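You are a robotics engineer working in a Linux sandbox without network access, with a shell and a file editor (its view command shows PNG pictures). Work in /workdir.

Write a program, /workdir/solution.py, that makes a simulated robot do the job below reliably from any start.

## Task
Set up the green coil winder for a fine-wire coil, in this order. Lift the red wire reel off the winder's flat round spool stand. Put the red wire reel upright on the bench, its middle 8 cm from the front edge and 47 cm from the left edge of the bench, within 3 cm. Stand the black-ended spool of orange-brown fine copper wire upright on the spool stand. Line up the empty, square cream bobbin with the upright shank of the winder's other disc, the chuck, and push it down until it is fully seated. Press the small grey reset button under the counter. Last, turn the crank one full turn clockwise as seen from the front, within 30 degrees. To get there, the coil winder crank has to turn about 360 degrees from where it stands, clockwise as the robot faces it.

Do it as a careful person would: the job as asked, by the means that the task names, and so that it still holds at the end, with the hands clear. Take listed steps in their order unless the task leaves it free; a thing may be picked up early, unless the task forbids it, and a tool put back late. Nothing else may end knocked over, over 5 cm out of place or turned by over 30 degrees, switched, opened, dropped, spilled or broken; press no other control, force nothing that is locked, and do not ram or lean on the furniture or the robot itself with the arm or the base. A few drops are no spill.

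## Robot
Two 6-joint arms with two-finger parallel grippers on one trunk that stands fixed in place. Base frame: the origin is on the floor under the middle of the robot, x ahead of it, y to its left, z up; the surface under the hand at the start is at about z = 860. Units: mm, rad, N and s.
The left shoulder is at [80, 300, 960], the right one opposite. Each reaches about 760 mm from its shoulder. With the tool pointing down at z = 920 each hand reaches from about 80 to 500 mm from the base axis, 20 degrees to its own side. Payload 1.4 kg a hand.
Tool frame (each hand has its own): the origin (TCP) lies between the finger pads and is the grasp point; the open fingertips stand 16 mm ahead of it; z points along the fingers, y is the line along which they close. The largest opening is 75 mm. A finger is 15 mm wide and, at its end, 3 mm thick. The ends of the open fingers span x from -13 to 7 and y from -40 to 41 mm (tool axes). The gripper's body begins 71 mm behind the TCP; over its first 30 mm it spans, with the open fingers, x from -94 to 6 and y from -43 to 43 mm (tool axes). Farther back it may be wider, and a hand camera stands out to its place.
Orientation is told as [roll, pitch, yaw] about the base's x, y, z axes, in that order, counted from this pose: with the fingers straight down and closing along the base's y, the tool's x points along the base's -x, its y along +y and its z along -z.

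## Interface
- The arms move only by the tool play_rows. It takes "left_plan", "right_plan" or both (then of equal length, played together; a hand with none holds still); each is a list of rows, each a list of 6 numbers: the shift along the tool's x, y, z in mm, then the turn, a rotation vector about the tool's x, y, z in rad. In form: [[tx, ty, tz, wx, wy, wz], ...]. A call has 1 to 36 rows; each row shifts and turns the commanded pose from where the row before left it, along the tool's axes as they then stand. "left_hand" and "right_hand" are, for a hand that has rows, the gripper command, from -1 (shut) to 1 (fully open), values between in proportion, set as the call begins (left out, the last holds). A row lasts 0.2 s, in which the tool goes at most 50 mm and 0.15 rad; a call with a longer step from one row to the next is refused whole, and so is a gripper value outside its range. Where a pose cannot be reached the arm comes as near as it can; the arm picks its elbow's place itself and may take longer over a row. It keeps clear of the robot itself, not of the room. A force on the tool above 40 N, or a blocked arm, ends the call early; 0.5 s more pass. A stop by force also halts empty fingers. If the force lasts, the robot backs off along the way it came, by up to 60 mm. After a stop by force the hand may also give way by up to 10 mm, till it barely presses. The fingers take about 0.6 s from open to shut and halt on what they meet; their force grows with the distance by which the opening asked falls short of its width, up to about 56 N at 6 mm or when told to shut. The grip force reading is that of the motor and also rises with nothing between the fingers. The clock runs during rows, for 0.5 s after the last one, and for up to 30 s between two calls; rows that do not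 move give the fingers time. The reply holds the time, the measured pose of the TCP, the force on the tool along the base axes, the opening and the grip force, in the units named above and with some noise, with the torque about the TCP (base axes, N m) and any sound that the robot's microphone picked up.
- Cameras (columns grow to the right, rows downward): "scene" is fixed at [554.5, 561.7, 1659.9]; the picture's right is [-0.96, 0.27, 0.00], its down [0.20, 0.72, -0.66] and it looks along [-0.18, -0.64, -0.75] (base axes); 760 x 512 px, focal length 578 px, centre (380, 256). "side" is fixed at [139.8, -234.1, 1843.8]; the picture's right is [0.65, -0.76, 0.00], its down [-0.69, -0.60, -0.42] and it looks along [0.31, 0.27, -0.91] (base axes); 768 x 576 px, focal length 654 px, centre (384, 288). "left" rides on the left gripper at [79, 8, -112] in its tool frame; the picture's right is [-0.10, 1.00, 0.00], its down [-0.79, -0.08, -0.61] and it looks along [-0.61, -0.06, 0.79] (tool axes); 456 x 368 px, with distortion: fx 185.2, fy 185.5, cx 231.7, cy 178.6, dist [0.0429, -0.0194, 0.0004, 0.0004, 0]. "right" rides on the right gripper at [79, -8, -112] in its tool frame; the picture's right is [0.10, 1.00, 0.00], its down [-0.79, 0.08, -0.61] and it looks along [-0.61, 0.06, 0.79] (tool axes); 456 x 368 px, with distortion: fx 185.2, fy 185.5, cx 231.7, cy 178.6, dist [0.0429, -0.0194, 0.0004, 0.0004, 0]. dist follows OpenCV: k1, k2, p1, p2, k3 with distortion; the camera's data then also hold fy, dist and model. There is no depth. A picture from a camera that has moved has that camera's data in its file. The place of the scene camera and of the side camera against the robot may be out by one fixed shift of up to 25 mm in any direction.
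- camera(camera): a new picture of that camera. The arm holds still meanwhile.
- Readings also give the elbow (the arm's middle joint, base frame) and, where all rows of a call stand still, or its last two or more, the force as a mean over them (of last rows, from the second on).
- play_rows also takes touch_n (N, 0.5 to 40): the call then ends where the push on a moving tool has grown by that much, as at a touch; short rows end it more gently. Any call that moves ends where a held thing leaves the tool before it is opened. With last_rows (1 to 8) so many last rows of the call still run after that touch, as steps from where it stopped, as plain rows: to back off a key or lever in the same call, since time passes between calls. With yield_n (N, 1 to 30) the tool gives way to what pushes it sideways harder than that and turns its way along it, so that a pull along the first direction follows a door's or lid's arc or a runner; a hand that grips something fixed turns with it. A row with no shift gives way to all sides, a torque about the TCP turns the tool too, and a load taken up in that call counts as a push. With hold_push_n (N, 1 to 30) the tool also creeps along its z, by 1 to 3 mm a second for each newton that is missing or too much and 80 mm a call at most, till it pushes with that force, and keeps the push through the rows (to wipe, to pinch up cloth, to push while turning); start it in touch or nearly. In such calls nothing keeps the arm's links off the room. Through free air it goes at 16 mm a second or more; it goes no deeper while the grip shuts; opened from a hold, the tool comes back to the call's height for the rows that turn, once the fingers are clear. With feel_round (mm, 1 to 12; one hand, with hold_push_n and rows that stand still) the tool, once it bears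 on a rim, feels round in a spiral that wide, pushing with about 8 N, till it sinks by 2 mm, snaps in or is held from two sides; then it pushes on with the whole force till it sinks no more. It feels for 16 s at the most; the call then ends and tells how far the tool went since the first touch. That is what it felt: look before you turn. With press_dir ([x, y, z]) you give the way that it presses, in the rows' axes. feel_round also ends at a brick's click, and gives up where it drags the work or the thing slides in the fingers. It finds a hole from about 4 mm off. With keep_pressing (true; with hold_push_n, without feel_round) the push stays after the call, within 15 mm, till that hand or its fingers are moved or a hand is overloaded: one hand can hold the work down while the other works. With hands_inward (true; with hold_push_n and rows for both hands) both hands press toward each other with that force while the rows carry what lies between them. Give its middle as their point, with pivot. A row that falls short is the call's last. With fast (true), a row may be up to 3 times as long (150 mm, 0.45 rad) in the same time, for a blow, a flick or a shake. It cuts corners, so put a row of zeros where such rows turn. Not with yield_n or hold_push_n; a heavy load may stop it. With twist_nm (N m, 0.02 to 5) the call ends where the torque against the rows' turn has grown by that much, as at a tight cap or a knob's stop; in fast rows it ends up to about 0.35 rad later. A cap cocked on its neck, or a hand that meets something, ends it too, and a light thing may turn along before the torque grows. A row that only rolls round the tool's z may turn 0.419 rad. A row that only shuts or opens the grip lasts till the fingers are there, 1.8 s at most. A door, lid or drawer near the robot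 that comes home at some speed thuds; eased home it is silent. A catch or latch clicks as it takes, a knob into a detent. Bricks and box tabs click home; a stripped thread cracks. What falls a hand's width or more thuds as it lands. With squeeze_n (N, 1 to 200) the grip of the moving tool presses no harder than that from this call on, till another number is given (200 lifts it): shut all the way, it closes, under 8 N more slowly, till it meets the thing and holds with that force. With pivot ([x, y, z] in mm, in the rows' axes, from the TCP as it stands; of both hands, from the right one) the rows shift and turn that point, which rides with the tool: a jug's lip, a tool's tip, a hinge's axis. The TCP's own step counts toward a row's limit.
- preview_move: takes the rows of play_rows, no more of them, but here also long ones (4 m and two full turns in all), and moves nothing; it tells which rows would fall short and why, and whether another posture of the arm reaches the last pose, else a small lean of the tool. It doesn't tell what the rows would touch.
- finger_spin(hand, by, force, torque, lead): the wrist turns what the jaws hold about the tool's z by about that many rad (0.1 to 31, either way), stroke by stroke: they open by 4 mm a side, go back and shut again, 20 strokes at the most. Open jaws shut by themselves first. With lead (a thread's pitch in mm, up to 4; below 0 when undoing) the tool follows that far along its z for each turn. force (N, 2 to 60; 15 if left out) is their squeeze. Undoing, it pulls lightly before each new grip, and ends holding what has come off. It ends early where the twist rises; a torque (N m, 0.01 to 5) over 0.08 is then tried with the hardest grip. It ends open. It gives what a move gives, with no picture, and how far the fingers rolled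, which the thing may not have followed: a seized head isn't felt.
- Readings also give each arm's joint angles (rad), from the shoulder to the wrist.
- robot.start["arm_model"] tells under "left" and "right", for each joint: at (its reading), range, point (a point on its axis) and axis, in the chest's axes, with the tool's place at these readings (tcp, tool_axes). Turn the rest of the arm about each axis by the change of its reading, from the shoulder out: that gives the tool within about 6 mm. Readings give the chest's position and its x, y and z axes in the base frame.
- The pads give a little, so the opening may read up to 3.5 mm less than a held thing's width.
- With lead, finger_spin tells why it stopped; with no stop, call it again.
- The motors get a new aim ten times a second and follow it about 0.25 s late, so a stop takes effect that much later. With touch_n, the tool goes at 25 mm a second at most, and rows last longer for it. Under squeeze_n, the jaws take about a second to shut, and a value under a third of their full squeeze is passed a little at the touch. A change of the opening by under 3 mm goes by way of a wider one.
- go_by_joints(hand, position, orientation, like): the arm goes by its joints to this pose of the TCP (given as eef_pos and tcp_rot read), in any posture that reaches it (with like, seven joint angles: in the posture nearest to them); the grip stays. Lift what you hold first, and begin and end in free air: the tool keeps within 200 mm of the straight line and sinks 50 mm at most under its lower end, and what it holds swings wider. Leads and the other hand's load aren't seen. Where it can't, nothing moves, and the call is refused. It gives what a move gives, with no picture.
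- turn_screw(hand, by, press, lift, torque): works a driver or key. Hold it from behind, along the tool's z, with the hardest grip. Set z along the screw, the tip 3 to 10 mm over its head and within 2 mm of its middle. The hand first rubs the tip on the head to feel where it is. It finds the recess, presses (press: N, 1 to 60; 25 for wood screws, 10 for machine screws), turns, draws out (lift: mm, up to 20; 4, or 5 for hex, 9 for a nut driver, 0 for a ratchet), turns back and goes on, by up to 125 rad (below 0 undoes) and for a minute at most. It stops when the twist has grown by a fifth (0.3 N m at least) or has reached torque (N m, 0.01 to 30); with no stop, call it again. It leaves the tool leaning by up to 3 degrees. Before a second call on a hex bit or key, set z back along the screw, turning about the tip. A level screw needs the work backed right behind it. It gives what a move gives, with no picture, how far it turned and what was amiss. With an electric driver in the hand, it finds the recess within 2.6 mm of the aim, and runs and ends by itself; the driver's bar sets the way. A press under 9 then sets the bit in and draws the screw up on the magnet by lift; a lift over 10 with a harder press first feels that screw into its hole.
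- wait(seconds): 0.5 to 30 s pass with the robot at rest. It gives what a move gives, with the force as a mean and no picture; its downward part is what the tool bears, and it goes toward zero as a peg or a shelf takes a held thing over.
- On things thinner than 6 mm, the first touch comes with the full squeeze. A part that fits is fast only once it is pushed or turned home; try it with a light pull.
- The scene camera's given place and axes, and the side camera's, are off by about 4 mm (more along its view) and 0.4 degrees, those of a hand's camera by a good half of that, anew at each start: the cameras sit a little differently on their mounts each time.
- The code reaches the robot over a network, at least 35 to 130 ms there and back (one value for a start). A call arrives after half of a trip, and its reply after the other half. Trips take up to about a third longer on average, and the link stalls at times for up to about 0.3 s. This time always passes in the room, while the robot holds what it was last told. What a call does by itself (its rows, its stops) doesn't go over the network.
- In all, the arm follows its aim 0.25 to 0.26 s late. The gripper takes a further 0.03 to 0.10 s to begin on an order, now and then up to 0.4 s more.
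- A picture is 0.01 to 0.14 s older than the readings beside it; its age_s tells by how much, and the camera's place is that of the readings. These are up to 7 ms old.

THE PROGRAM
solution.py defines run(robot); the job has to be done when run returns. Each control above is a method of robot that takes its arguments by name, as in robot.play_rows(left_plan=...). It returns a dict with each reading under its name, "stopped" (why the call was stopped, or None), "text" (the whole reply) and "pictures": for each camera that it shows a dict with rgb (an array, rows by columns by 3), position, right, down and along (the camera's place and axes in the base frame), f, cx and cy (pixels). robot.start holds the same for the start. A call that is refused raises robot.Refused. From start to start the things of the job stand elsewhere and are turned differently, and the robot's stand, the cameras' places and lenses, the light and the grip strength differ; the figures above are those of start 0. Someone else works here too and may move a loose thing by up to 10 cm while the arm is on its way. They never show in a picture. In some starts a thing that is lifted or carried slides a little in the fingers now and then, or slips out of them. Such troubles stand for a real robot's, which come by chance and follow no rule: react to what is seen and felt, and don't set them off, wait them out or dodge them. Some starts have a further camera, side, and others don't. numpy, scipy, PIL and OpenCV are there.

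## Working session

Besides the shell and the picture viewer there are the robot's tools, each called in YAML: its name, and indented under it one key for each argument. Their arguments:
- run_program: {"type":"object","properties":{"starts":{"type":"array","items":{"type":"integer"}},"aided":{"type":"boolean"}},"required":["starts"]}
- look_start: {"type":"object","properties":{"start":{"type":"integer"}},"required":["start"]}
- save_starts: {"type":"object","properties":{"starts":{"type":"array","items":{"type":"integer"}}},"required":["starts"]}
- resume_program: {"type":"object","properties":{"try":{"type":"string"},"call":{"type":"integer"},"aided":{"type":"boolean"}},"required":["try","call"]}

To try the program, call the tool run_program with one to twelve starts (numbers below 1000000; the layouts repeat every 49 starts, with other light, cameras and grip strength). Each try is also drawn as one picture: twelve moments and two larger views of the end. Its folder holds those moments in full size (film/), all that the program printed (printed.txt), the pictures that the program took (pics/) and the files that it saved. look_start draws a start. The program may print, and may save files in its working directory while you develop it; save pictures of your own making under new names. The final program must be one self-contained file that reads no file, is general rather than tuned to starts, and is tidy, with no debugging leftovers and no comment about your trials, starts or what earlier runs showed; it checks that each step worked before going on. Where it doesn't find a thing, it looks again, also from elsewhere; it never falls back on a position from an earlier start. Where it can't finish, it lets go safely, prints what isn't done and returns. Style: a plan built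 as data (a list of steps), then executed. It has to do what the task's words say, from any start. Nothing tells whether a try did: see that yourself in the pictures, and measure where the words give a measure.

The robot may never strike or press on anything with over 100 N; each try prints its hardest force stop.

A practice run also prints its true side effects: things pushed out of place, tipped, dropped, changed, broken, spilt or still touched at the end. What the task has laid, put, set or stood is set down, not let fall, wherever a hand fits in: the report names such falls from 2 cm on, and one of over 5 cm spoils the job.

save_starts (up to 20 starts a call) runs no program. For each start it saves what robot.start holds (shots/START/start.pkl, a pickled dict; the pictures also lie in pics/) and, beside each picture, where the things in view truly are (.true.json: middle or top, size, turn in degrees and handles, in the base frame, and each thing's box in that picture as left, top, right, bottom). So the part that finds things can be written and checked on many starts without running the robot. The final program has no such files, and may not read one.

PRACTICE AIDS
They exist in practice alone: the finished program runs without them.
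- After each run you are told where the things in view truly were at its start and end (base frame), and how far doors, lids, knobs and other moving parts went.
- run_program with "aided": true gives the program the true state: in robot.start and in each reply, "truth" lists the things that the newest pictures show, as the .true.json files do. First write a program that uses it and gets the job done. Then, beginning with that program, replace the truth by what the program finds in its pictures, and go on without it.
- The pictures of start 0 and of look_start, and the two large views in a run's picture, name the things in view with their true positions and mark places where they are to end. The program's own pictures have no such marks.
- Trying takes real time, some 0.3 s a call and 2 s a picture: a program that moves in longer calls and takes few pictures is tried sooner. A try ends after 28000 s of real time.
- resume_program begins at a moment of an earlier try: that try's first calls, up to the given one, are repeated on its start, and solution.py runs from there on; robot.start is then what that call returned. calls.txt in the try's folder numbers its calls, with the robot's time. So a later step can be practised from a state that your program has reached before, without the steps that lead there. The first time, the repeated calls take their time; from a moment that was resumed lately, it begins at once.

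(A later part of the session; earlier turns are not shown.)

```bash
cd /workdir && cat src/c_vision.py src/d_finding.py
```

```text
# ---------------------------------------------------------------- pictures

class View:
    """A picture with its camera's pose, and the images that edges are sought in."""

    def __init__(self, picture):
        self.rgb = np.asarray(picture["rgb"], np.float32)
        axes = np.array([picture["right"], picture["down"], picture["along"]], float).T
        self.pose = Pose(picture["position"], nearest_rotation(axes))
        self.focal = np.array([picture["f"], picture.get("fy", picture["f"])])
        self.centre = np.array([picture["cx"], picture["cy"]]) - 0.5
        self.lens = np.array(picture.get("dist", np.zeros(5)), float)
        self.free = np.ones(self.rgb.shape[:2], np.float32)
        soft = cv2.GaussianBlur(self.rgb, (0, 0), 0.7)
        light = cv2.GaussianBlur(self.rgb.mean(2), (0, 0), 3.0) + 15
        hue = soft @ np.array([-0.62, 1.0, -0.38], np.float32)
        self.soft, self.hue = soft, hue / (soft.mean(2) + 15)
        self.hue_slope = np.dstack(slopes(cv2.GaussianBlur(hue, (0, 0), 0.8))) / light[..., None]
        gx, gy = slopes(soft)
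        self.tensor = np.dstack([(gx * gx - gy * gy).mean(2), 2 * (gx * gy).mean(2)]) / light[..., None] ** 2

    def project(self, points):
        """Pixels of points in space; those out of the lens's field land far outside."""
        c = self.pose.inv(points)
        xy = c[..., :2] / np.maximum(c[..., 2:], 1e-3)
        x, y = xy[..., 0], xy[..., 1]
        r2 = np.minimum(x * x + y * y, 3.0)
        k1, k2, p1, p2 = self.lens[:4]
        skew = np.stack([2 * p1 * x * y + p2 * (r2 + 2 * x * x), p1 * (r2 + 2 * y * y) + 2 * p2 * x * y], -1)
        return np.clip((xy * (1 + k1 * r2 + k2 * r2 * r2)[..., None] + skew) * self.focal + self.centre, -9e3, 9e3)

    def rays(self, pixels):
        xy = (np.asarray(pixels, float).reshape(-1, 1, 2) - self.centre) / self.focal
        xy = cv2.undistortPoints(xy, np.eye(3), self.lens).reshape(-1, 2)
        return unit(np.c_[xy, np.ones(len(xy))]) @ self.pose.R.T

    def on_level(self, pixels, level):
        rays = self.rays(pixels)
        return self.pose.p + rays * ((level - self.pose.p[2]) / rays[:, 2:])

    def hide_gripper(self, tool, width):
        """Mark the pixels that the camera's own gripper covers."""
        body = [(x, y, z) for x in (7, -94) for y in (-64, 64) for z in (-66, -118)]
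        for corners in (finger(width, -1), finger(width, 1), body):
            pixels = self.project(tool(corners))
            if corners is body:
                pixels = np.r_[pixels, pixels + [0, 400]]
            cv2.fillConvexPoly(self.free, cv2.convexHull(np.round(pixels).astype(np.int32)), 0)
        self.free = cv2.erode(self.free, np.ones((7, 7)))

    def shows(self, paint):
        """How surely each pixel has this paint, from 0 to 1."""
        red, green, blue = np.log(self.soft + 4).transpose(2, 0, 1)
        warm, yellow = red - green, green - blue
        bright = green - np.median(green[self.free > 0])
        margins = {"green": [(-0.1 - warm) / 0.08, (yellow + 0.1) / 0.1, (0.35 - yellow) / 0.1],
                   "red": [(warm - 0.35) / 0.25, (0.4 - yellow) / 0.15],
                   "orange": [(warm - 0.3) / 0.15, (yellow - 0.4) / 0.25, (yellow - warm + 0.1) / 0.25],
                   "cream": [(0.15 - np.abs(warm)) / 0.05, yellow / 0.05, (0.35 - yellow) / 0.1, bright / 0.5]}
        return np.clip(np.min(margins[paint], axis=0), 0, 1) * self.free

    def edge_strength(self, pixels, normals, hue):
        """How clear the expected edge is at each pixel; about 1 for a good one."""
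        nx, ny = normals[..., 0], normals[..., 1]
        tensor, slope = sample(self.tensor, pixels), sample(self.hue_slope, pixels)
        plain = np.sqrt(np.maximum(tensor[..., 0] * (nx * nx - ny * ny) + tensor[..., 1] * 2 * nx * ny, 0)) / 0.08
        across, along = slope[..., 0] * nx + slope[..., 1] * ny, slope[..., 0] * ny - slope[..., 1] * nx
        coloured = np.maximum(hue * across - 0.7 * np.abs(along), 0) / 0.03
        return plain * np.where(hue == 0, 1, np.minimum(2 * coloured, 1))


def slopes(image):
    return cv2.Scharr(image, -1, 1, 0) / 32, cv2.Scharr(image, -1, 0, 1) / 32


def sample(image, pixels):
    """The image at these pixels, interpolated; zero outside."""
    flat = np.asarray(pixels, np.float32).reshape(-1, 2)
    padded = np.resize(flat, (len(flat) // 1024 + 1, 1024, 2))
    values = cv2.remap(image, padded, None, cv2.INTER_LINEAR).reshape((-1,) + image.shape[2:])
    return values[:len(flat)].reshape(np.shape(pixels)[:-1] + image.shape[2:])


def visible_edges(view, shape, pose, others=()):
    """Edge points of a shape that the view should show: points, tangents, hue steps."""
    points, tangents, hue = shape.outline(pose.inv(view.pose.p), 1 / view.focal[0])
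    points, tangents = pose(points), tangents @ pose.R.T
    seen = sample(view.free, view.project(points)) > 0.99
    sight = points - view.pose.p
    for other, place in others:
        seen &= other.hit(place.inv(view.pose.p), unit(sight) @ place.R)[0] > np.linalg.norm(sight, axis=1) - 1
    return points[seen], tangents[seen], hue[seen]


def pixels_and_normals(view, points, tangents):
    pixels = view.project(points)
    along = unit(view.project(points + 0.5 * tangents) - pixels)
    return pixels, np.stack([-along[..., 1], along[..., 0]], -1)


@dataclass
class Fit:
    pose: Pose
    support: float = 0.0
    count: int = 0
    information: np.ndarray = field(default_factory=lambda: np.zeros((6, 6)))


def fit(views, shape, pose, slack, reaches, pivot=None, others=(), start=None):
    """Move a shape till its edges lie on those in the views.

    slack is the covariance of the shift (mm) and turn (rad, about the pivot) that is to be
    expected; reaches are the search ranges in pixels, from coarse to fine.
    """
    pivot = pose.p if pivot is None else pivot
    stiffness, result = np.linalg.inv(slack), Fit(pose)
    move = Pose(pivot).gap((start or pose) @ pose.inv @ Pose(pivot))

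    def placed():
        return Pose(pivot).moved(move[:3], move[3:]) @ Pose(-pivot) @ pose

    for reach in reaches:
        now, rows, gaps, weights = placed(), [], [], []
        offsets = np.arange(-reach - 0.5, reach + 0.6, 0.5)
        for view in views:
            points, tangents, hue = visible_edges(view, shape, now, others)
            if reach > 3:
                keep = (hue != 0) | (not shape.hues.any())
                points, tangents, hue = points[keep], tangents[keep], hue[keep]
            pixels, normals = pixels_and_normals(view, points, tangents)
            line = pixels[:, None] + offsets[:, None] * normals[:, None]
            strength = view.edge_strength(line, normals[:, None], hue[:, None]) * (sample(view.free, line) > 0.99)
            low, mid, high = strength[:, :-2], strength[:, 1:-1], strength[:, 2:]
            clear = np.tanh(mid) * ((mid >= low) & (mid > high) & (mid > 0.3))
            best = np.argmax(clear * np.exp(-(offsets[1:-1] / reach) ** 2), axis=1)
            low, mid, high, clear = (x[np.arange(len(best)), best] for x in (low, mid, high, clear))
            gaps.append(offsets[best + 1] + 0.25 * np.clip((high - low) / np.maximum(2 * mid - low - high, 1e-6), -1, 1))
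            weights.append(clear)
            pull = np.stack([((view.project(points + d) - pixels) * normals).sum(1) for d in np.eye(3)], 1)
            rows.append(np.c_[pull, np.cross(points - pivot - move[:3], pull)])
        rows, gaps, weights = np.concatenate(rows), np.concatenate(gaps), np.concatenate(weights)
        if len(rows) < 8:
            return Fit(pose)
        step = np.zeros(6)
        for scale in np.geomspace(reach, max(reach / 4, 0.6), 5):
            weight = weights / (1 + ((gaps - rows @ step) / scale) ** 2) ** 2 / max(reach / 2, 1) ** 2
            information = (rows.T * weight) @ rows
            step = np.linalg.solve(information + stiffness, rows.T @ (weight * gaps) - stiffness @ move)
        move += step
        matched = weights * (np.abs(gaps - rows @ step) < 1.0)
        result = Fit(placed(), matched.mean(), int((matched > 0).sum()), information)
    return result


def guesses(view, shape, pose, slack, pivot=None, others=(), count=4):
    """Poses within the slack at which the shape's outline roughly lies on edges."""
    pivot = pose.p if pivot is None else pivot
    points, tangents, hue = visible_edges(view, shape, pose, others)
    keep = np.flatnonzero((hue != 0) | (not shape.hues.any()))
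    if len(keep) < 8:
        return [pose]
    keep = keep[::len(keep) // 150 + 1]
    points, hue, (_, normals) = points[keep], hue[keep], pixels_and_normals(view, points[keep], tangents[keep])
    if shape.hues.any():
        marked = np.clip(view.hue * shape.hues.sum().clip(-1, 1) / 0.15, 0, 1)
        edges, wanted = np.dstack(slopes(marked)), normals * (hue * shape.hues.sum().clip(-1, 1))[:, None]
    else:
        edges = view.tensor / (np.linalg.norm(view.tensor, axis=2, keepdims=True) + 0.004)
        wanted = np.c_[normals[:, 0] ** 2 - normals[:, 1] ** 2, 2 * normals[:, 0] * normals[:, 1]]
    edges = edges * view.free[..., None]
    dice, root = np.random.default_rng(0), np.linalg.cholesky(slack)
    draws = dice.normal(size=(1500, 6)) * 1.2
    for blur, jitter in ((6, 0.35), (4, 0.2), (2.5, 0.1), (1.5, 0.0)):
        moves = draws @ root.T
        moved = (points - pivot) @ Rotation.from_rotvec(moves[:, 3:]).as_matrix().transpose(0, 2, 1)
        met = sample(cv2.GaussianBlur(edges, (0, 0), blur), view.project(moved + pivot + moves[:, None, :3]))
        score = (met * wanted).sum(2).mean(1)
        order = np.argsort(0.004 * score.max() * (draws ** 2).sum(1) - score)
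        draws = (draws[order[:50]] + jitter * dice.normal(size=(20, 50, 6))).reshape(-1, 6)
    return [Pose(pivot).moved(m[:3], m[3:]) @ Pose(-pivot) @ pose for m in moves[order[:5 * count:5]]]


def locate(view, shape, pose, slack, pivot=None, others=()):
    """The best fit of a shape that may be far from where it is expected."""
    starts = [pose] + guesses(view, shape, pose, slack, pivot, others)
    fits = [fit([view], shape, pose, slack, (5, 3, 2), pivot, others, start) for start in starts]
    best = max(fits, key=lambda f: f.support * np.sqrt(f.count))
    return fit([view], shape, pose, slack, (2, 1.5), pivot, others, best.pose)


def spread(shift, spin):
    """A covariance from the expected shifts (mm) and turns (degrees) along each axis."""
    return np.diag(np.r_[np.broadcast_to(shift, 3), np.radians(np.broadcast_to(spin, 3))] ** 2)


# ---------------------------------------------------------------- finding things

def level_grid(low, high, step, level):
    x, y = np.meshgrid(np.arange(low[0], high[0], step), np.arange(low[1], high[1], step), indexing="ij")
    return np.stack([x, y, np.full_like(x, level)], -1).astype(float)


def patches(view, paint, size, grid, count):
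    """The points of a level grid at which the clearest patches of a paint and size are seen."""
    step = grid[1, 0, 0] - grid[0, 0, 0]
    marked = sample(view.shows(paint), view.project(grid))
    blob = cv2.GaussianBlur(marked, (0, 0), size / step / 4) - cv2.GaussianBlur(marked, (0, 0), size / step / 1.5)
    peaks = (blob > 0.03) & (blob == cv2.dilate(blob, np.ones((int(size / step / 2) | 1,) * 2)))
    return grid[peaks][np.argsort(-blob[peaks])[:count]]


def find_winder(view, level):
    """The winder's pose in the view's own frame, tried on the largest green patches within reach."""
    middle, fits = WINDER.parts[0].mid, [Fit(Pose())]
    mask = cv2.morphologyEx((view.shows("green") > 0.7).astype(np.uint8), cv2.MORPH_OPEN, np.ones((5, 5)))
    outlines = cv2.findContours(mask, cv2.RETR_EXTERNAL, cv2.CHAIN_APPROX_SIMPLE)[0]
    for outline in sorted(outlines, key=cv2.contourArea, reverse=True)[:3]:
        m = cv2.moments(cv2.convexHull(outline))
        spot = view.on_level([m["m10"] / m["m00"], m["m01"] / m["m00"]], level + middle[2])[0]
        if np.linalg.norm(spot[:2]) < 1200:
            fits.append(locate(view, WINDER, Pose(spot - middle), spread((25, 25, 15), (0.4, 0.4, 4))))
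    return max(fits, key=lambda f: f.support * np.sqrt(f.count))


def likeness(view, thing, found, others=()):
    """How well the picture shows the thing at a fitted pose, in outline and in paint; about 0.5 when clearly."""
    middle = found.pose(UP * thing.height / 2)
    span = np.linspace(-0.8, 0.8, 36) * thing.width
    pixels = view.project(middle + (np.stack(np.meshgrid(span, span), -1).reshape(-1, 2) @ view.pose.R.T[:2]))
    pixels = pixels[sample(view.free, pixels) > 0.99]
    if len(pixels) < 200:
        return 0.0
    rays = view.rays(pixels)
    far, part = thing.shape.hit(found.pose.inv(view.pose.p), rays @ found.pose.R)
    painted = np.array([p.paint == thing.paint for p in thing.shape.parts] + [False])[part]
    for other, place in others:
        painted &= other.hit(place.inv(view.pose.p), rays @ place.R)[0] > far
    if min(painted.sum(), (part < 0).sum(), (part > 0).sum()) < 30:
        return 0.0
    shown = sample(view.shows(thing.paint), pixels)
    contrast = max(shown[painted].mean() - shown[part < 0].mean(), 0)
    if thing.paint != "cream":
        contrast *= 1 - np.median(sample(view.shows("cream"), pixels[part > 0]))
    return found.support * np.sqrt(contrast)


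def search(view, thing, level, low, high, others=()):
    """The likeliest place of a thing that stands on this level: its likeness and its pose."""
    rise = thing.height * (0.8 if thing.square else 0.3)
    best = (0.0, None)
    for spot in patches(view, thing.paint, thing.width, level_grid(low, high, 4, level + rise), 3):
        slack = spread((14, 14, 2), (1.5, 1.5, 20 if thing.square else 0.1))
        for yaw in (0, 45) if thing.square else (0,):
            found = locate(view, thing.shape, standing(spot - rise * UP, yaw), slack, others=others)
            best = max(best, (likeness(view, thing, found, others), found.pose), key=lambda x: x[0])
    return best
```

```bash
cd /workdir && cat src/e_linkage.py src/f_arm.py
```

```text
# ---------------------------------------------------------------- the arms

class Linkage:
    """One arm's geometry: a turn about the vertical, three parallel hinges, a swivel and a roll."""

    def __init__(self, start, hand):
        model, used = start["arm_model"][hand], [0, 1, 3, 4, 5, 6]
        chest = Pose(start["chest position"], np.transpose(start["chest axes"]))
        tool = chest @ Pose(model["tcp"], nearest_rotation(np.transpose(model["tool_axes"])))
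        points, axes = chest(model["point"])[used], (np.array(model["axis"]) @ chest.R.T)[used]
        wrist = points[5] + axes[5] * dot(points[4] - points[5], axes[5])
        self.wrist = tool.inv(wrist)
        self.foot = np.r_[points[0, :2], points[1, 2]]
        self.lengths = np.linalg.norm(np.diff([self.foot, *points[1:4], wrist], axis=0), axis=1)
        angles, _, own_axes, _ = self.posture(tool)
        ends = (np.array(model["range"])[used].T - np.array(model["at"])[used]) * np.sign(dot(axes, own_axes))
        self.low, self.high = angles + ends.min(0), angles + ends.max(0)

    def posture(self, tool):
        """Joint angles, points on the axes, the axes, and the reach to spare, for any number of tool poses."""
        offset, upper, fore, link = self.lengths
        wrist, fingers = tool.p + tool.R @ self.wrist, tool.R[..., 2]
        out = unit((wrist - self.foot) * [1, 1, 0])
        side = np.cross(UP, out)
        swivel = unit(np.cross(fingers, side))
        last = np.cross(side, swivel)
        shoulder, hinge = self.foot + offset * out, wrist - link * last
        span = np.linalg.norm(hinge - shoulder, axis=-1)
        rise = np.arctan2((hinge - shoulder)[..., 2], dot(hinge - shoulder, out))
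        first = rise + np.arccos(np.clip((span ** 2 + upper ** 2 - fore ** 2) / (2 * span * upper), -1, 1))
        second = rise - np.arccos(np.clip((span ** 2 + fore ** 2 - upper ** 2) / (2 * span * fore), -1, 1))
        elbow = shoulder + upper * (np.cos(first)[..., None] * out + np.sin(first)[..., None] * UP)
        angles = np.stack([np.arctan2(out[..., 1], out[..., 0]), -first, first - second,
                           second - np.arctan2(last[..., 2], dot(last, out)),
                           np.arcsin(np.clip(dot(fingers, side), -1, 1)),
                           np.arctan2(dot(swivel, tool.R[..., 1]), -dot(swivel, tool.R[..., 0]))], -1)
        points = np.stack([self.foot + 0 * out, shoulder, elbow, hinge, wrist, wrist], -2)
        axes = np.stack([UP + 0 * out, side, side, side, swivel, fingers], -2)
        return angles, points, axes, upper + fore - span

    def room(self, tool):
        """How far the poses are from the arm's limits, in mm of reach or half degrees of a joint."""
        angles, _, _, spare = self.posture(tool)
        return np.minimum(spare, 2 * np.degrees(np.minimum(angles - self.low, self.high - angles).min(-1)))

    def state(self, tool):
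        """The joint angles, the Jacobian and the torques of the arm's own weight (N m)."""
        angles, points, axes, _ = self.posture(tool)
        middles = (points[..., 1:, :] + np.concatenate([points[..., 2:, :], tool.p[..., None, :]], -2)) / 2
        weights = np.triu(np.tile([13, 10, 4, 3.5, 6.5], (6, 1)), -1) / 1000
        torques = dot(np.cross(UP, weights @ middles - weights.sum(1)[:, None] * points), axes)
        jacobian = np.concatenate([np.cross(axes, tool.p[..., None, :] - points), axes], -1).swapaxes(-1, -2)
        return angles, jacobian, torques


class Calibration:
    """A Kalman filter for the gap between the pose that an arm reads and the one that it has.

    Its state holds joint offsets, sag under weight, a shift of the base, a shift and turn of the
    tool, and a local rest that fades as the joints move on.
    """

    SIZES = np.r_[np.radians([1.5, 2.5, 3, 3, 2.5, 3.5]), np.radians([0.01, 0.1, 0.3, 0.4, 1.0, 0.1]),
                  [12] * 3, [3] * 3, np.radians([0.4] * 3), [1.3] * 3, np.radians([0.3] * 3)]
    LOCAL = np.arange(len(SIZES)) >= 21

    def __init__(self, link, reading):
        self.link, self.angles = link, link.state(reading)[0]
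        self.mean, self.covariance = np.zeros(len(self.SIZES)), np.eye(len(self.SIZES))
        self.learn(reading, np.linalg.inv(spread(14, 4)), np.zeros(6))

    def terms(self, reading):
        """How each part of the state moves the tool, and how much of each is left at this reading."""
        angles, jacobian, torques = self.link.state(reading)
        outer = np.broadcast_to(np.eye(6), jacobian.shape)
        own = np.zeros(jacobian.shape)
        own[..., :3, :3] = own[..., 3:, 3:] = reading.R
        effect = np.concatenate([jacobian, jacobian * torques[..., None, :], outer[..., :3], own, outer], -1)
        left = np.exp(-np.linalg.norm(angles - self.angles, axis=-1) / 1.2 - 0.03)
        return effect * self.SIZES, np.where(self.LOCAL, left[..., None], 1.0)

    def gap(self, reading):
        effect, left = self.terms(reading)
        return times(effect, left * self.mean)

    def doubt(self, reading):
        """The covariance of that gap."""
        effect, left = self.terms(reading)
        return effect @ (self.covariance * np.outer(left, left) + np.diag(1 - left ** 2)) @ effect.T

    def learn(self, reading, information, pull):
        """Take in a measurement of the gap's error, in information form."""
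        effect, left = self.terms(reading)
        prior = self.covariance * np.outer(left, left) + np.diag(1 - left ** 2)
        self.covariance = np.linalg.inv(np.linalg.inv(prior) + effect.T @ information @ effect)
        self.mean = left * self.mean + self.covariance @ effect.T @ pull
        self.angles = self.link.state(reading)[0]


class Trouble(Exception):
    """Something did not go as it should."""


def length(move):
    """The size of a shift and turn, as far as it moves the hand's parts."""
    return np.maximum(np.linalg.norm(move[..., :3], axis=-1), 250 * np.linalg.norm(move[..., 3:], axis=-1))


class Arm:
    """An arm with its hand and camera, moved by the pose that its fingers truly have."""

    FRICTION = np.radians([0.15, 0.5, 0.45, 0.35, 0.22, 0.25])
    STIFFNESS = np.array([80, 80, 80, 40, 10, 10]) * 1000.0

    def __init__(self, robot, hand):
        self.robot, self.hand = robot, hand
        self.link = Linkage(robot.start, hand)
        self.take(robot.start)
        self.command, self.lead, self.push = self.reading, np.zeros(6), np.zeros(3)
        self.calibration = Calibration(self.link, self.reading)
        self.mount = self.reading.inv @ View(robot.start["pictures"][hand]).pose
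        self.base, self.fingers, self.finger_fits = Pose(), Pose(), []
        self.held = self.grip = None

    def take(self, reply):
        turned = Rotation.from_euler("xyz", reply[f"{self.hand}_tcp_rot"]).as_matrix()
        self.reading = Pose(reply[f"{self.hand}_eef_pos"], turned @ DOWN)
        self.width = reply[f"{self.hand}_width"]

    @property
    def pose(self):
        return self.base @ self.reading.nudged(self.calibration.gap(self.reading)) @ self.fingers

    def reading_for(self, pose):
        wanted = reading = self.base.inv @ pose @ self.fingers.inv
        for _ in range(2):
            reading = wanted.nudged(-self.calibration.gap(reading))
        return reading

    def room(self, pose):
        wanted = self.base.inv @ pose @ self.fingers.inv
        return self.link.room(wanted.nudged(-self.calibration.gap(wanted)))

    def doubt(self, pose):
        """How far the fingers may be from a pose that they are sent to (mm)."""
        return np.sqrt(np.trace(self.calibration.doubt(self.reading_for(pose))[:3, :3]))

    def play(self, commands, **options):
        """Send the arm through these commanded poses, a row each."""
        rows = []
        for command in commands:
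            move = self.command.gap(command)
            count = int(max(np.linalg.norm(move[:3]) / 48, np.linalg.norm(move[3:]) / 0.145)) + 1
            for _ in range(count):
                rows.append((move.reshape(2, 3) @ self.command.R / count).ravel().tolist())
                self.command = self.command.nudged(move / count)
        for first in range(0, len(rows), 36):
            reply = self.robot.play_rows(**{f"{self.hand}_plan": rows[first:first + 36]}, **options)
            self.take(reply)
            if reply["stopped"]:
                self.command, self.lead, self.push = self.reading, np.zeros(6), np.zeros(3)
                raise Trouble(f"the {self.hand} arm was stopped: {reply['stopped']}")

    def command_for(self, reading, jacobian):
        """The joints are soft: the command must lead by their friction and by the push that is wanted."""
        return reading.nudged(jacobian @ (self.lead + self.push @ jacobian[:3] / self.STIFFNESS))

    def follow(self, path, push=None, **options):
        """Move along an array of poses, while the hand's push (N) changes to the one given."""
        aims = self.reading_for(path)
        angles, jacobians, _ = self.link.state(aims)
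        steps = np.diff(np.r_[[self.link.state(self.reading)[0]], angles], axis=0)
        pushes = np.linspace(self.push, self.push if push is None else push, len(steps) + 1)[1:]
        commands = []
        for aim, jacobian, step, self.push in zip(aims, jacobians, steps, pushes):
            self.lead = np.clip(self.lead + 4 * step, -self.FRICTION, self.FRICTION)
            commands.append(self.command_for(aim, jacobian))
        self.play(commands + commands[-1:], **options)

    def slide(self, goal, step=10, start=None, push=None, **options):
        """Move in a straight line, by so many mm a row."""
        start = start or self.pose
        move = start.gap(goal)
        change = 0 if push is None else np.linalg.norm(push - self.push)
        count = int(max(length(move) / step, change / 2)) + 1
        self.follow(start.nudged(np.linspace(0, 1, count + 1)[1:, None] * move), push, **options)

    def settle(self, goal, within=1.5, tries=3):
        """In free air, take out what is left of the way to a pose."""
        for _ in range(tries):
            miss = self.pose.gap(goal)
            if max(np.linalg.norm(miss[:3]), 90 * np.linalg.norm(miss[3:])) < within:
                break
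            self.command = self.command_for(self.reading, self.link.state(self.reading)[1])
            self.slide(goal)

    def weigh(self, goal):
        """Take the sag below a pose for load, and bear it."""
        rise = self.link.state(self.reading)[1][2]
        self.slide(goal, start=goal, push=self.push + UP * (goal.p - self.pose.p)[2] / (rise ** 2 / self.STIFFNESS).sum())

    def open_to(self, width, **options):
        self.play([self.command], **{f"{self.hand}_hand": 2 * width / 75 - 1}, **options)

    def look(self, others=()):
        """A view from the hand's camera. Where it shows the winder, the arm learns where it is."""
        view = View(self.robot.camera(camera=self.hand)["pictures"][self.hand])
        self.reading, view.pose = view.pose @ self.mount.inv, self.mount
        if self.width > 73.5 and len(self.finger_fits) < 5:
            self.finger_fits.append(locate(view, OPEN_FINGERS, Pose(), spread(2.5, 0.2), self.mount.p))
            best = sorted(self.finger_fits, key=lambda f: -f.support)[:3]
            self.fingers = Pose(np.median([f.pose.p for f in best], axis=0))
        view.hide_gripper(self.fingers, self.width)
        view.pose = self.pose @ self.fingers.inv @ self.mount
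        if self.held:
            others = [*others, (self.held.shape, self.pose @ self.grip)]
        outer = np.kron(np.eye(2), self.base.R)
        slack = outer @ self.calibration.doubt(self.reading) @ outer.T * 2 + spread(1, 0.2)
        tool = self.pose @ self.fingers.inv
        found = locate(view, WINDER, Pose(), slack, tool.p, others)
        view.aligned = found.support > 0.3 and found.count > 50
        if view.aligned:
            pull = (found.information + np.linalg.inv(slack)) @ tool.gap(found.pose.inv @ tool)
            blunt = outer.T @ np.linalg.inv(5 * np.eye(6) + found.information @ spread(0.3, 0.05))
            self.calibration.learn(self.reading, blunt @ found.information @ outer, blunt @ pull)
            view.pose = self.pose @ self.fingers.inv @ self.mount
        return view
```

```bash
cd /workdir && cat src/g_room.py src/h_hands.py; cat hooks.py e5.py build.py dev.py
```

```text
# ---------------------------------------------------------------- keeping clear

HOUSING = Shape(
    Block((-81, -190, 0), (81, 70, 121)), Block((-55, -215, 0), (55, 95, 12)),
    Drum((0, 0, 120), 42, 14), Drum((0, 0, 127), 8, 30), Drum((20, -135, 120), 48, 4), Drum((71, -70, 120), 3, 30),
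    *[Drum((20 + a * 33.3, -135 + b * 33.3, 124), 2.1, 16) for a in (-1, 1) for b in (-1, 1)])
CRANK = Shape(Block((-103, -129, 16), (-80, -111, 84)), Drum((-102, -120, 25), 9.2, -50, axis=0))
OTHER_HAND = Shape(Block((-140, -62, -280), (100, 62, 16)))


def hand_balls(width):
    """Balls (x, y, z, radius) that cover the gripper and its camera, in the tool's frame."""
    body = [(x, y, -86, 20) for x in (-76, -44, -12) for y in (-26, 0, 26)]
    body += [(-44, 0, z, 36) for z in (-125, -165, -205, -245)] + [(-102, 0, -172, 38)]
    body += [(x, 0, -124, 9) for x in (10, 35, 60)] + [(86, y, -124, 21) for y in (-8, 8)]
    slices = ((13, -8, 5, 2), (5, -15, 5, 3), (-4, -21, 6, 4), (-14, -27, 8, 4),
              (-26, -36, 13, 3), (-40, -42, 19, 3), (-58, -42, 24, 2))
    fingers = [(x, side * thick / 2, z, thick / 2) for z, top, thick, count in slices for side in (-1, 1)
               for x in np.linspace(7 - thick / 2, top + thick / 2, count)]
    sides = np.r_[np.zeros(len(body)), np.sign(np.array(fingers)[:, 1])]
    return np.r_[body, fingers] + np.multiply.outer(width, np.outer(sides, [0, 0.5, 0, 0]))


def thing_balls(thing, pose):
    angles = np.arange(12) * np.pi / 6 + np.pi / 4
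    rim = np.c_[np.cos(angles), np.sin(angles)]
    rim *= (thing.width / 2 - 3) / (np.abs(rim).max(1, keepdims=True) if thing.square else 1)
    points = [(x, y, z) for x, y in np.r_[rim, [(0, 0)]] for z in (3, thing.height - 3)]
    return np.c_[pose(points), np.full(len(points), 3)]


class Room:
    """What stands where, in the winder's frame."""

    def __init__(self, arms):
        self.arms, self.places = arms, {}
        self.front = self.left = None

    def seen(self, *but):
        """The shapes that may hide one another in a picture."""
        places = {**self.places, **{arm.held: arm.pose @ arm.grip for arm in self.arms if arm.held}}
        return [(thing.shape, place) for thing, place in places.items() if thing not in but]

    def solids(self, arm, but=()):
        front = -300 if self.front is None else self.front
        bench = Shape(Block((front, -900, -900), (900, 900, 0)), Block((-900, -900, -900), (900, 900, -45)),
                      Block((front, -900, 0), (900, -350, 65)), Block((260, -900, 0), (900, 900, 90)))
        solids = [(shape, Pose()) for shape in (bench, HOUSING, CRANK) if shape not in but]
        solids += [(thing.shape, place) for thing, place in self.places.items() if thing not in but]
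        return solids + [(OTHER_HAND, other.pose) for other in self.arms if other is not arm and other not in but]

    def clearance(self, balls, poses, solids):
        centres = poses(balls[..., :3])
        flat = centres.reshape(-1, 3)
        gaps = np.min([shape.distance(place.inv(flat)) for shape, place in solids], axis=0)
        return (gaps.reshape(centres.shape[:-1]) - balls[..., 3]).min(-1)

    def strain(self, arm, poses, width, but=()):
        """How awkward the poses are: 0 with room to spare, infinite where the arm can't go."""
        room, clear = arm.room(poses), self.clearance(hand_balls(width), poses, self.solids(arm, (*but, *self.arms)))
        cost = (np.maximum(30 - room, 0) / 12) ** 2 + (np.maximum(14 - clear, 0) / 6) ** 2
        return np.where((room > 5) & (clear > 2.5), cost, np.inf)

    def route(self, arm, goal):
        """A smooth path to a pose that stays in reach and clear of all things, a pose for each row."""
        balls, solids = hand_balls(max(arm.width, 40)), self.solids(arm)
        if arm.held:
            balls = np.r_[balls, thing_balls(arm.held, arm.grip)]
        first, last = aim_of(arm.pose), aim_of(goal)

        def curves(bends, count):
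            t = np.linspace(0, 1, count)[:, None]
            basis = np.hstack([4 * t * (1 - t) ** 3, 6 * t ** 2 * (1 - t) ** 2, 4 * t ** 3 * (1 - t)])
            return posed(first + t * (last - first) + basis @ bends)

        def judge(bends, count=24):
            paths = curves(bends, count)
            room, clear = arm.room(paths), self.clearance(balls, paths, solids)
            short = np.maximum(25 - clear, 0) ** 2 + 0.5 * np.maximum(20 - room, 0) ** 2
            short += 30 * np.maximum(8 - clear, 0) ** 2 + 30 * np.maximum(4 - room, 0) ** 2
            steps = length(paths[:, :-1].gap(paths[:, 1:]))
            cost = (steps * (1 + 0.02 * (short[:, 1:] + short[:, :-1]))).sum(1)
            return cost, clear.min(1) > min(6, clear[0, 0] - 1, clear[0, -1] - 1), room.min(1) > min(0, room[0, 0] - 1)

        dice, scale = np.random.default_rng(0), np.array([60, 60, 60, 15, 3 if arm.held else 15, 0])
        bends = np.array([np.outer([1, 1, 1], [x, 0, z, 0, 0, 0]) for x in (0, -80, -160) for z in range(0, 250, 40)])
        for size in (1, 1, 0.7, 0.7, 0.5, 0.3, 0.2, 0.1):
            best = bends[np.argsort(judge(bends)[0])[:4]]
            bends = np.r_[best, (best + size * scale * dice.normal(size=(9, 4, 3, 6))).reshape(-1, 3, 6)]
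        _, clear, reached = judge(best[:1], 60)
        if not (clear[0] and reached[0]):
            raise Trouble(f"the {arm.hand} hand has no clear way")
        path = curves(best[0], 400)
        gone = np.r_[0, np.cumsum(length(path[:-1].gap(path[1:])))]
        t = np.linspace(0, 1, int(gone[-1] / 22) + 3)[1:]
        return path[np.minimum(np.searchsorted(gone, gone[-1] * (t + t * t * (3 - 2 * t)) / 2), 399)]


@dataclass(eq=False)
class Spot:
    """A place for a thing to stand, and how far above it the thing comes and goes."""

    pose: Pose
    rise: float = 28.0


@dataclass
class Hold:
    """How a thing sits in the fingers: their tilt, and how far short of and above the usual grip they are."""

    tilt: float
    short: float
    high: float

    def at(self, thing, place, heading):
        grasp = aimed(place(UP * (thing.height - thing.depth)), heading, self.tilt)
        ahead = np.cross(grasp.R[..., 1], UP)
        return grasp.moved(np.multiply.outer(self.high, UP) - np.asarray(self.short)[..., None] * ahead)


@dataclass
class Leg:
    """One way to carry a thing: the arm, its hold, and the hand's heading at either end."""

    cost: float
    arm: Arm
    hold: Hold
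    take: float
    leave: float
    goal: Spot


def standoff(grasp, share=1.0):
    return grasp.moved(share * (15 * UP - 60 * grasp.R[..., 2]))


def opening(thing, place, heading):
    """How wide the fingers must be to pass the thing."""
    skew = np.radians(np.asarray(heading) - place.yaw)
    across = thing.width * (np.abs(np.cos(skew)) + np.abs(np.sin(skew)) if thing.square else 1 + 0 * skew)
    return np.minimum(across + 15, 75)


def choose_leg(room, thing, goal):
    """The first leg of the easiest way to the goal: straight there, or by a rest on the bench."""
    offsets = [(0, 0), (0, 7), (13, 7)] if thing.square else [(0, 0), (0, 5)]
    table = np.array([(tilt, *offset) for tilt in np.arange(30.0, 91, 5) for offset in offsets])
    holds = Hold(*table.T[..., None])
    liking = ((table[:, 0] - 50) / 25) ** 2 + table[:, 1] / 4 + table[:, 2] / 4
    source = Spot(room.places[thing])

    @functools.cache
    def ways(arm, spot):
        """For each hold, the least strain of a grasp at the spot, and its heading."""
        headings, skews = np.arange(-90, 91, 7.5), 0
        if thing.square:
            faces = (spot.pose.yaw + 45) % 90 + np.array([[-135], [-45], [45]])
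            skews = np.arange(-32, 33, 8) if spot is source else np.zeros(1)
            headings, skews = (faces + skews).ravel(), np.tile(skews, 3)
        grasps, width = holds.at(thing, spot.pose, headings), opening(thing, spot.pose, headings)
        cost = sum(room.strain(arm, standoff(grasps, share), width, [thing]) for share in (0, 0.4, 1)) / 2
        cost += room.strain(arm, grasps.moved(UP * spot.rise), thing.width, [thing])
        facing = np.degrees(np.arctan2(*(spot.pose.p - arm.base(arm.link.foot))[1::-1]))
        cost += ((headings - facing / 2) / 45) ** 2 + (skews / 13) ** 2
        return cost.min(1), headings[cost.argmin(1)]

    def leg(start, end):
        legs = []
        for arm in room.arms:
            (there, take), (back, leave) = ways(arm, start), ways(arm, end)
            k = np.argmin(there + back + liking)
            legs.append(Leg(there[k] + back[k] + liking[k], arm, Hold(*table[k]), take[k], leave[k], end))
        return min(legs, key=lambda way: way.cost)

    best = leg(source, goal)
    total, solids = best.cost, room.solids(None, [thing, *room.arms])[1:]
    for y, yaw in itertools.product(np.arange(-300, room.left - 45, 30), (0, -20, 20) if thing.square else (0,)):
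        rest = Spot(standing((room.front + 55, y, 0), yaw))
        if total > 8 and room.clearance(thing_balls(thing, Pose()), rest.pose, solids) > 15:
            first = leg(source, rest)
            if first.cost + leg(rest, goal).cost + 8 < total:
                best, total = first, first.cost + leg(rest, goal).cost + 8
    if not np.isfinite(total):
        raise Trouble(f"no hand can carry the {thing.name} to its place")
    return best


# ---------------------------------------------------------------- looking and handling

class Cell:
    """The robot at the bench: what it knows of the things, and how it handles them."""

    SURE = 0.5

    def __init__(self, robot):
        self.robot = robot
        self.arms = [Arm(robot, hand) for hand in ("left", "right")]
        self.room = Room(self.arms)
        self.level = np.mean([arm.reading.p[2] for arm in self.arms]) - 25
        self.fixed = {}

    def home(self, arm):
        side = np.sign(arm.link.foot[1])
        return arm.base @ aimed(arm.link.foot + (210, 40 * side, 100), -30 * side, 45)

    def survey(self):
        """Raise the hands, find the winder, and from then on reckon all places from it."""
        for arm in self.arms:
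            arm.slide(arm.pose.moved(UP * 100), 20)
            arm.slide(self.home(arm), 30)
        names = [name for name in ("scene", "side") if name in self.robot.start["pictures"]]
        views = {name: self.picture(name) for name in names}
        fits = {name: find_winder(view, self.level) for name, view in views.items()}
        best = max(fits.values(), key=lambda f: f.support)
        if best.support < 0.45:
            raise Trouble("the coil winder is not to be seen")
        for arm in self.arms:
            arm.base = standing(best.pose.p, best.pose.yaw).inv
        for name, found in fits.items():
            if found.support > 0.45:
                self.fixed[name] = views[name].pose = found.pose.inv @ views[name].pose
        views = [views[name] for name in self.fixed] + [arm.look() for arm in self.arms]
        self.room.front, self.room.left = -210, 220
        for thing in (REEL, SPOOL, BOBBIN):
            self.find(thing, views)

    def picture(self, name):
        view = View(self.robot.camera(camera=name)["pictures"][name])
        view.pose = self.fixed.get(name, view.pose)
        return view

    def find(self, thing, views):
        others = [(WINDER, Pose()), *self.room.seen(thing)]
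        areas = [(STAND[2], (-100, -210), (100, 90)), (0, (self.room.front - 20, -500), (420, self.room.left + 20))]
        score, place = max((search(view, thing, *area, others) for view in views for area in areas), key=lambda x: x[0])
        if score < self.SURE:
            raise Trouble(f"the {thing.name} is not to be seen")
        self.room.places[thing] = place

    def track(self, view, thing, place, shift, spin):
        """The thing's pose near where it is expected, or None if it isn't there."""
        others = [(WINDER, Pose()), *self.room.seen(thing)]
        found = locate(view, thing.shape, place, spread(shift, (spin, spin, 2 * spin if thing.square else 0.1)),
                       place(UP * thing.height * 0.7), others)
        return found.pose if found.support > 0.35 and found.count > 25 else None

    def spot(self, arm, thing):
        """Look at a standing thing from the hand, and note where it is."""
        view = arm.look(self.room.seen())
        place = self.track(view, thing, self.room.places[thing], (6, 6, 3), 2.5)
        if place is None:
            raise Trouble(f"the {thing.name} is not where it was")
        self.room.places[thing] = place
        return place

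    def check_hold(self, arm):
        """Look at the thing in the hand, and note how it sits."""
        view = arm.look(self.room.seen(arm.held))
        place = self.track(view, arm.held, arm.pose @ arm.grip, 4, 5)
        if place is None:
            raise Trouble(f"the {arm.held.name} is not in the fingers as it was")
        arm.grip = arm.pose.inv @ place

    def travel(self, arm, goal, **options):
        """Go to a pose by a clear way; while the arm is unsure of itself, it looks on the way."""
        for other in self.arms:
            if other is not arm and np.linalg.norm(other.pose.p - self.home(other).p) > 40:
                other.follow(self.room.route(other, self.home(other)))
        path = self.room.route(arm, goal)
        if arm.doubt(goal) > 5 and len(path.p) > 8:
            arm.follow(path[:int(0.65 * len(path.p))], **options)
            arm.look(self.room.seen(arm.held))
            path = self.room.route(arm, goal)
        arm.follow(path, **options)

    def pick(self, thing, leg):
        arm, place = leg.arm, self.room.places[thing]
        arm.open_to(opening(thing, place, leg.take))
        self.travel(arm, standoff(leg.hold.at(thing, place, leg.take)))
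        grasp = leg.hold.at(thing, self.spot(arm, thing), leg.take)
        arm.slide(standoff(grasp, 0.5))
        arm.settle(standoff(grasp, 0.5), 2)
        arm.slide(grasp, 8)
        place = self.spot(arm, thing)
        arm.settle(leg.hold.at(thing, place, leg.take), 2)
        arm.open_to(0, squeeze_n=40)
        if abs(arm.width - thing.width) > 12:
            raise Trouble(f"the fingers missed the {thing.name}")
        if thing.square:
            place = standing(place.p, place.yaw + (leg.take - place.yaw + 45) % 90 - 45)
        arm.held, arm.grip = thing, arm.pose.inv @ place
        del self.room.places[thing]
        gripped = arm.pose
        arm.slide(gripped, push=UP * thing.weight)
        arm.slide(gripped.moved(UP * 32), 6, gripped)
        arm.weigh(gripped.moved(UP * 32))
        self.check_hold(arm)

    def put(self, leg):
        arm, thing, goal = leg.arm, leg.arm.held, leg.goal
        yaw = (arm.pose @ arm.grip).yaw + leg.leave - aim_of(arm.pose)[3]
        if thing.square:
            yaw += (goal.pose.yaw - yaw + 45) % 90 - 45

        def above(rise):
            return standing(goal.pose.p + UP * rise, yaw) @ arm.grip.inv

        self.travel(arm, above(goal.rise + 4))
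        for _ in range(3):
            self.check_hold(arm)
            if length(arm.pose.gap(above(goal.rise))) < 3:
                break
            arm.settle(above(goal.rise))
        arm.slide(above(8), 5)
        arm.slide(above(-1), 3, above(8))
        arm.slide(above(-1), start=above(-1), push=-UP * 1.0)
        self.check_hold(arm)
        arm.slide(arm.pose, push=0 * UP)
        self.room.places[thing], arm.held = arm.pose @ arm.grip, None
        arm.open_to(min(thing.width + 15, 75))
        arm.slide(standoff(arm.pose), 8)
        self.spot(arm, thing)

    def carry(self, thing, goal):
        for _ in range(3):
            leg = choose_leg(self.room, thing, goal)
            self.pick(thing, leg)
            self.put(leg)
            if leg.goal is goal:
                return
import pickle,time
np.set_printoptions(precision=1,suppress=True,linewidth=200)
LOGF=open('log.txt','w')
def log(*a): print(*a,file=LOGF,flush=True)
class Spy:
    def __init__(s,r): s.r=r;s.start=r.start;s.Refused=r.Refused;s.last=r.start;s.pics=0;s.truth=None;s.cmd={h:Pose(r.start[h+'_eef_pos'],Rotation.from_euler('xyz',r.start[h+'_tcp_rot']).as_matrix()@DOWN) for h in('left','right')}
    def __getattr__(s,n):
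        def f(**k):
            x=getattr(s.r,n)(**k)
            for h in s.cmd:
                for row in k.get(h+'_plan',[]): s.cmd[h]=s.cmd[h]@Pose(row[:3],turn(row[3:]))
            if n!='camera': s.last=x
            else: s.pics+=1;s.truth=x.get('truth')
            return x
        return f
NAMES={REEL:'insulated wire reel',SPOOL:'fine copper wire spool',BOBBIN:'coil bobbin'}
G={}
def fmt(P): return np.array2string(aim_of(P),precision=1)
def tfmt(P): return f'{P.p} yaw {P.yaw:.1f} lean {P.lean:.1f}'
def wrap(cls,name,before=None,after=None):
    f=getattr(cls,name) if cls else globals()[name]
    def g(*a,**k):
        if before: before(*a,**k)
        r=f(*a,**k)
        if after: after(r,*a,**k)
        return r
    if cls: setattr(cls,name,g)
    else: globals()[name]=g
def state(a):
    l=G['robot'].last;h=a.hand
    return f"t{l['time_s']} F{np.array(l[h+'_ft_force'])} w{a.width} g{l[h+'_grip_force']}"
def _fol(r,a,path,*x,**k):
    g=path[-1].gap(a.pose);log(f"  {a.hand[0]} go {len(path.p)} to {fmt(path[-1])} miss {g[:3]} {np.degrees(g[3:])} {state(a)}", G['robot'].last.get('sound','') )
    l=G['robot'].last;q,J,tau=a.link.state(a.reading);G.setdefault('K',[]).append((a.link.state(G['robot'].cmd[a.hand])[0]-q,J.T@np.r_[l[a.hand+'_ft_force'],np.array(l[a.hand+'_moment'])*1000]/1000))
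wrap(Arm,'follow',after=_fol)
wrap(Arm,'open_to',after=lambda r,a,w,**k:log(f'  {a.hand[0]} open_to {w:.0f} {state(a)}'))
def _lb(a,*x): G['before']=a.pose;G['n']=G.get('n',0)
def _la(v,a,*x):
    g=G['before'].gap(a.pose);log(f"  {a.hand[0]} look#{G['robot'].pics} aligned {v.aligned} fix {g[:3]} {np.degrees(g[3:])} doubt {a.doubt(a.pose):.1f}")
wrap(Arm,'look',_lb,_la)
def true_of(thing):
    for t in G['robot'].truth or []:
        if t['name']==NAMES[thing]: return f"TRUE mid {np.array(t['centre'])-G['O']} yaw {t['yaw']} tilt {t.get('tilt')}"
    return ''
wrap(None,'locate',after=lambda r,*a,**k:G.__setitem__('fit',r))
VIEWS=[]
def _keep(c,v,th,pl,*a): VIEWS.append((v.rgb.astype(np.uint8),v.free>0,v.pose.p,v.pose.R,v.focal,v.centre,v.lens,th.name,pl.p,pl.R,a,[(t.name,p.p,p.R) for t,p in c.room.places.items()]))
wrap(Cell,'track',before=_keep)
wrap(Cell,'track',after=lambda r,c,v,th,pl,*a:log(f"    track {th.name} sup {G['fit'].support:.2f} n {G['fit'].count}",r and f"mid {r(UP*th.height/2)} yaw {r.yaw:.1f} lean {r.lean:.1f} moved {r.p-pl.p}",true_of(th)))
wrap(Cell,'find',after=lambda r,c,th,*a,**k:log('find',th.name,tfmt(c.room.places[th])))
wrap(None,'choose_leg',after=lambda l,room,th,goal:log(f'LEG {th.name} {l.arm.hand} {l.hold} take {l.take:.0f} leave {l.leave:.0f} cost {l.cost:.1f} to {l.goal.pose.p}'))
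def begin(robot):
    robot=G['robot']=Spy(robot)
    for t in robot.start.get('truth',[]):
        if t['name']=='winder chuck': G['O']=np.array(t['top'])-[0,0,127]
    return robot
def run(robot):
    c=Cell(begin(robot))
    try:
        c.survey()
        c.carry(REEL,Spot(Pose((-130,-250,0))))
        c.carry(SPOOL,Spot(Pose(STAND)))
        c.carry(BOBBIN,Spot(Pose(CHUCK),38))
    except Trouble as e: log('TROUBLE',e);print(e)
    pickle.dump(G['K'],open('K.pkl','wb'))
    pickle.dump(VIEWS,open('views.pkl','wb'))
import glob,sys
s=''.join(open(f).read() for f in sorted(glob.glob('/workdir/src/*.py')))
for f in sys.argv[1:]: s+='\n\n'+open(f).read()
open('/workdir/solution.py','w').write(s); compile(s,'solution.py','exec'); print(len(s.splitlines()),'lines')
import pickle,glob,os,sys,time
for _f in sorted(glob.glob('/workdir/src/*.py')): exec(compile(open(_f).read(),_f,'exec'),globals())
from tab import truth
from mont import mont
np.set_printoptions(precision=2,suppress=True,linewidth=200)
def shot(s): return pickle.load(open(f'/workdir/shots/{s}/start.pkl','rb'))
def worigin(T): return np.array(T['winder chuck']['top'])-[0,0,127]
def dots(im,uv,col=(255,255,0),sc=1,r=1):
    for u in (np.asarray(uv)+.5)*sc-.5:
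        if np.isfinite(u).all() and abs(u).max()<1e4: cv2.circle(im,(int(u[0]*16),int(u[1]*16)),int(r*16),col,-1,cv2.LINE_AA,4)
    return im
def big(rgb,sc): return cv2.resize(rgb,None,fx=sc,fy=sc,interpolation=cv2.INTER_CUBIC)
def toolpose(rd,h): return Pose(rd[h+'_eef_pos'],Rotation.from_euler('xyz',rd[h+'_tcp_rot']).as_matrix()@DOWN)
```

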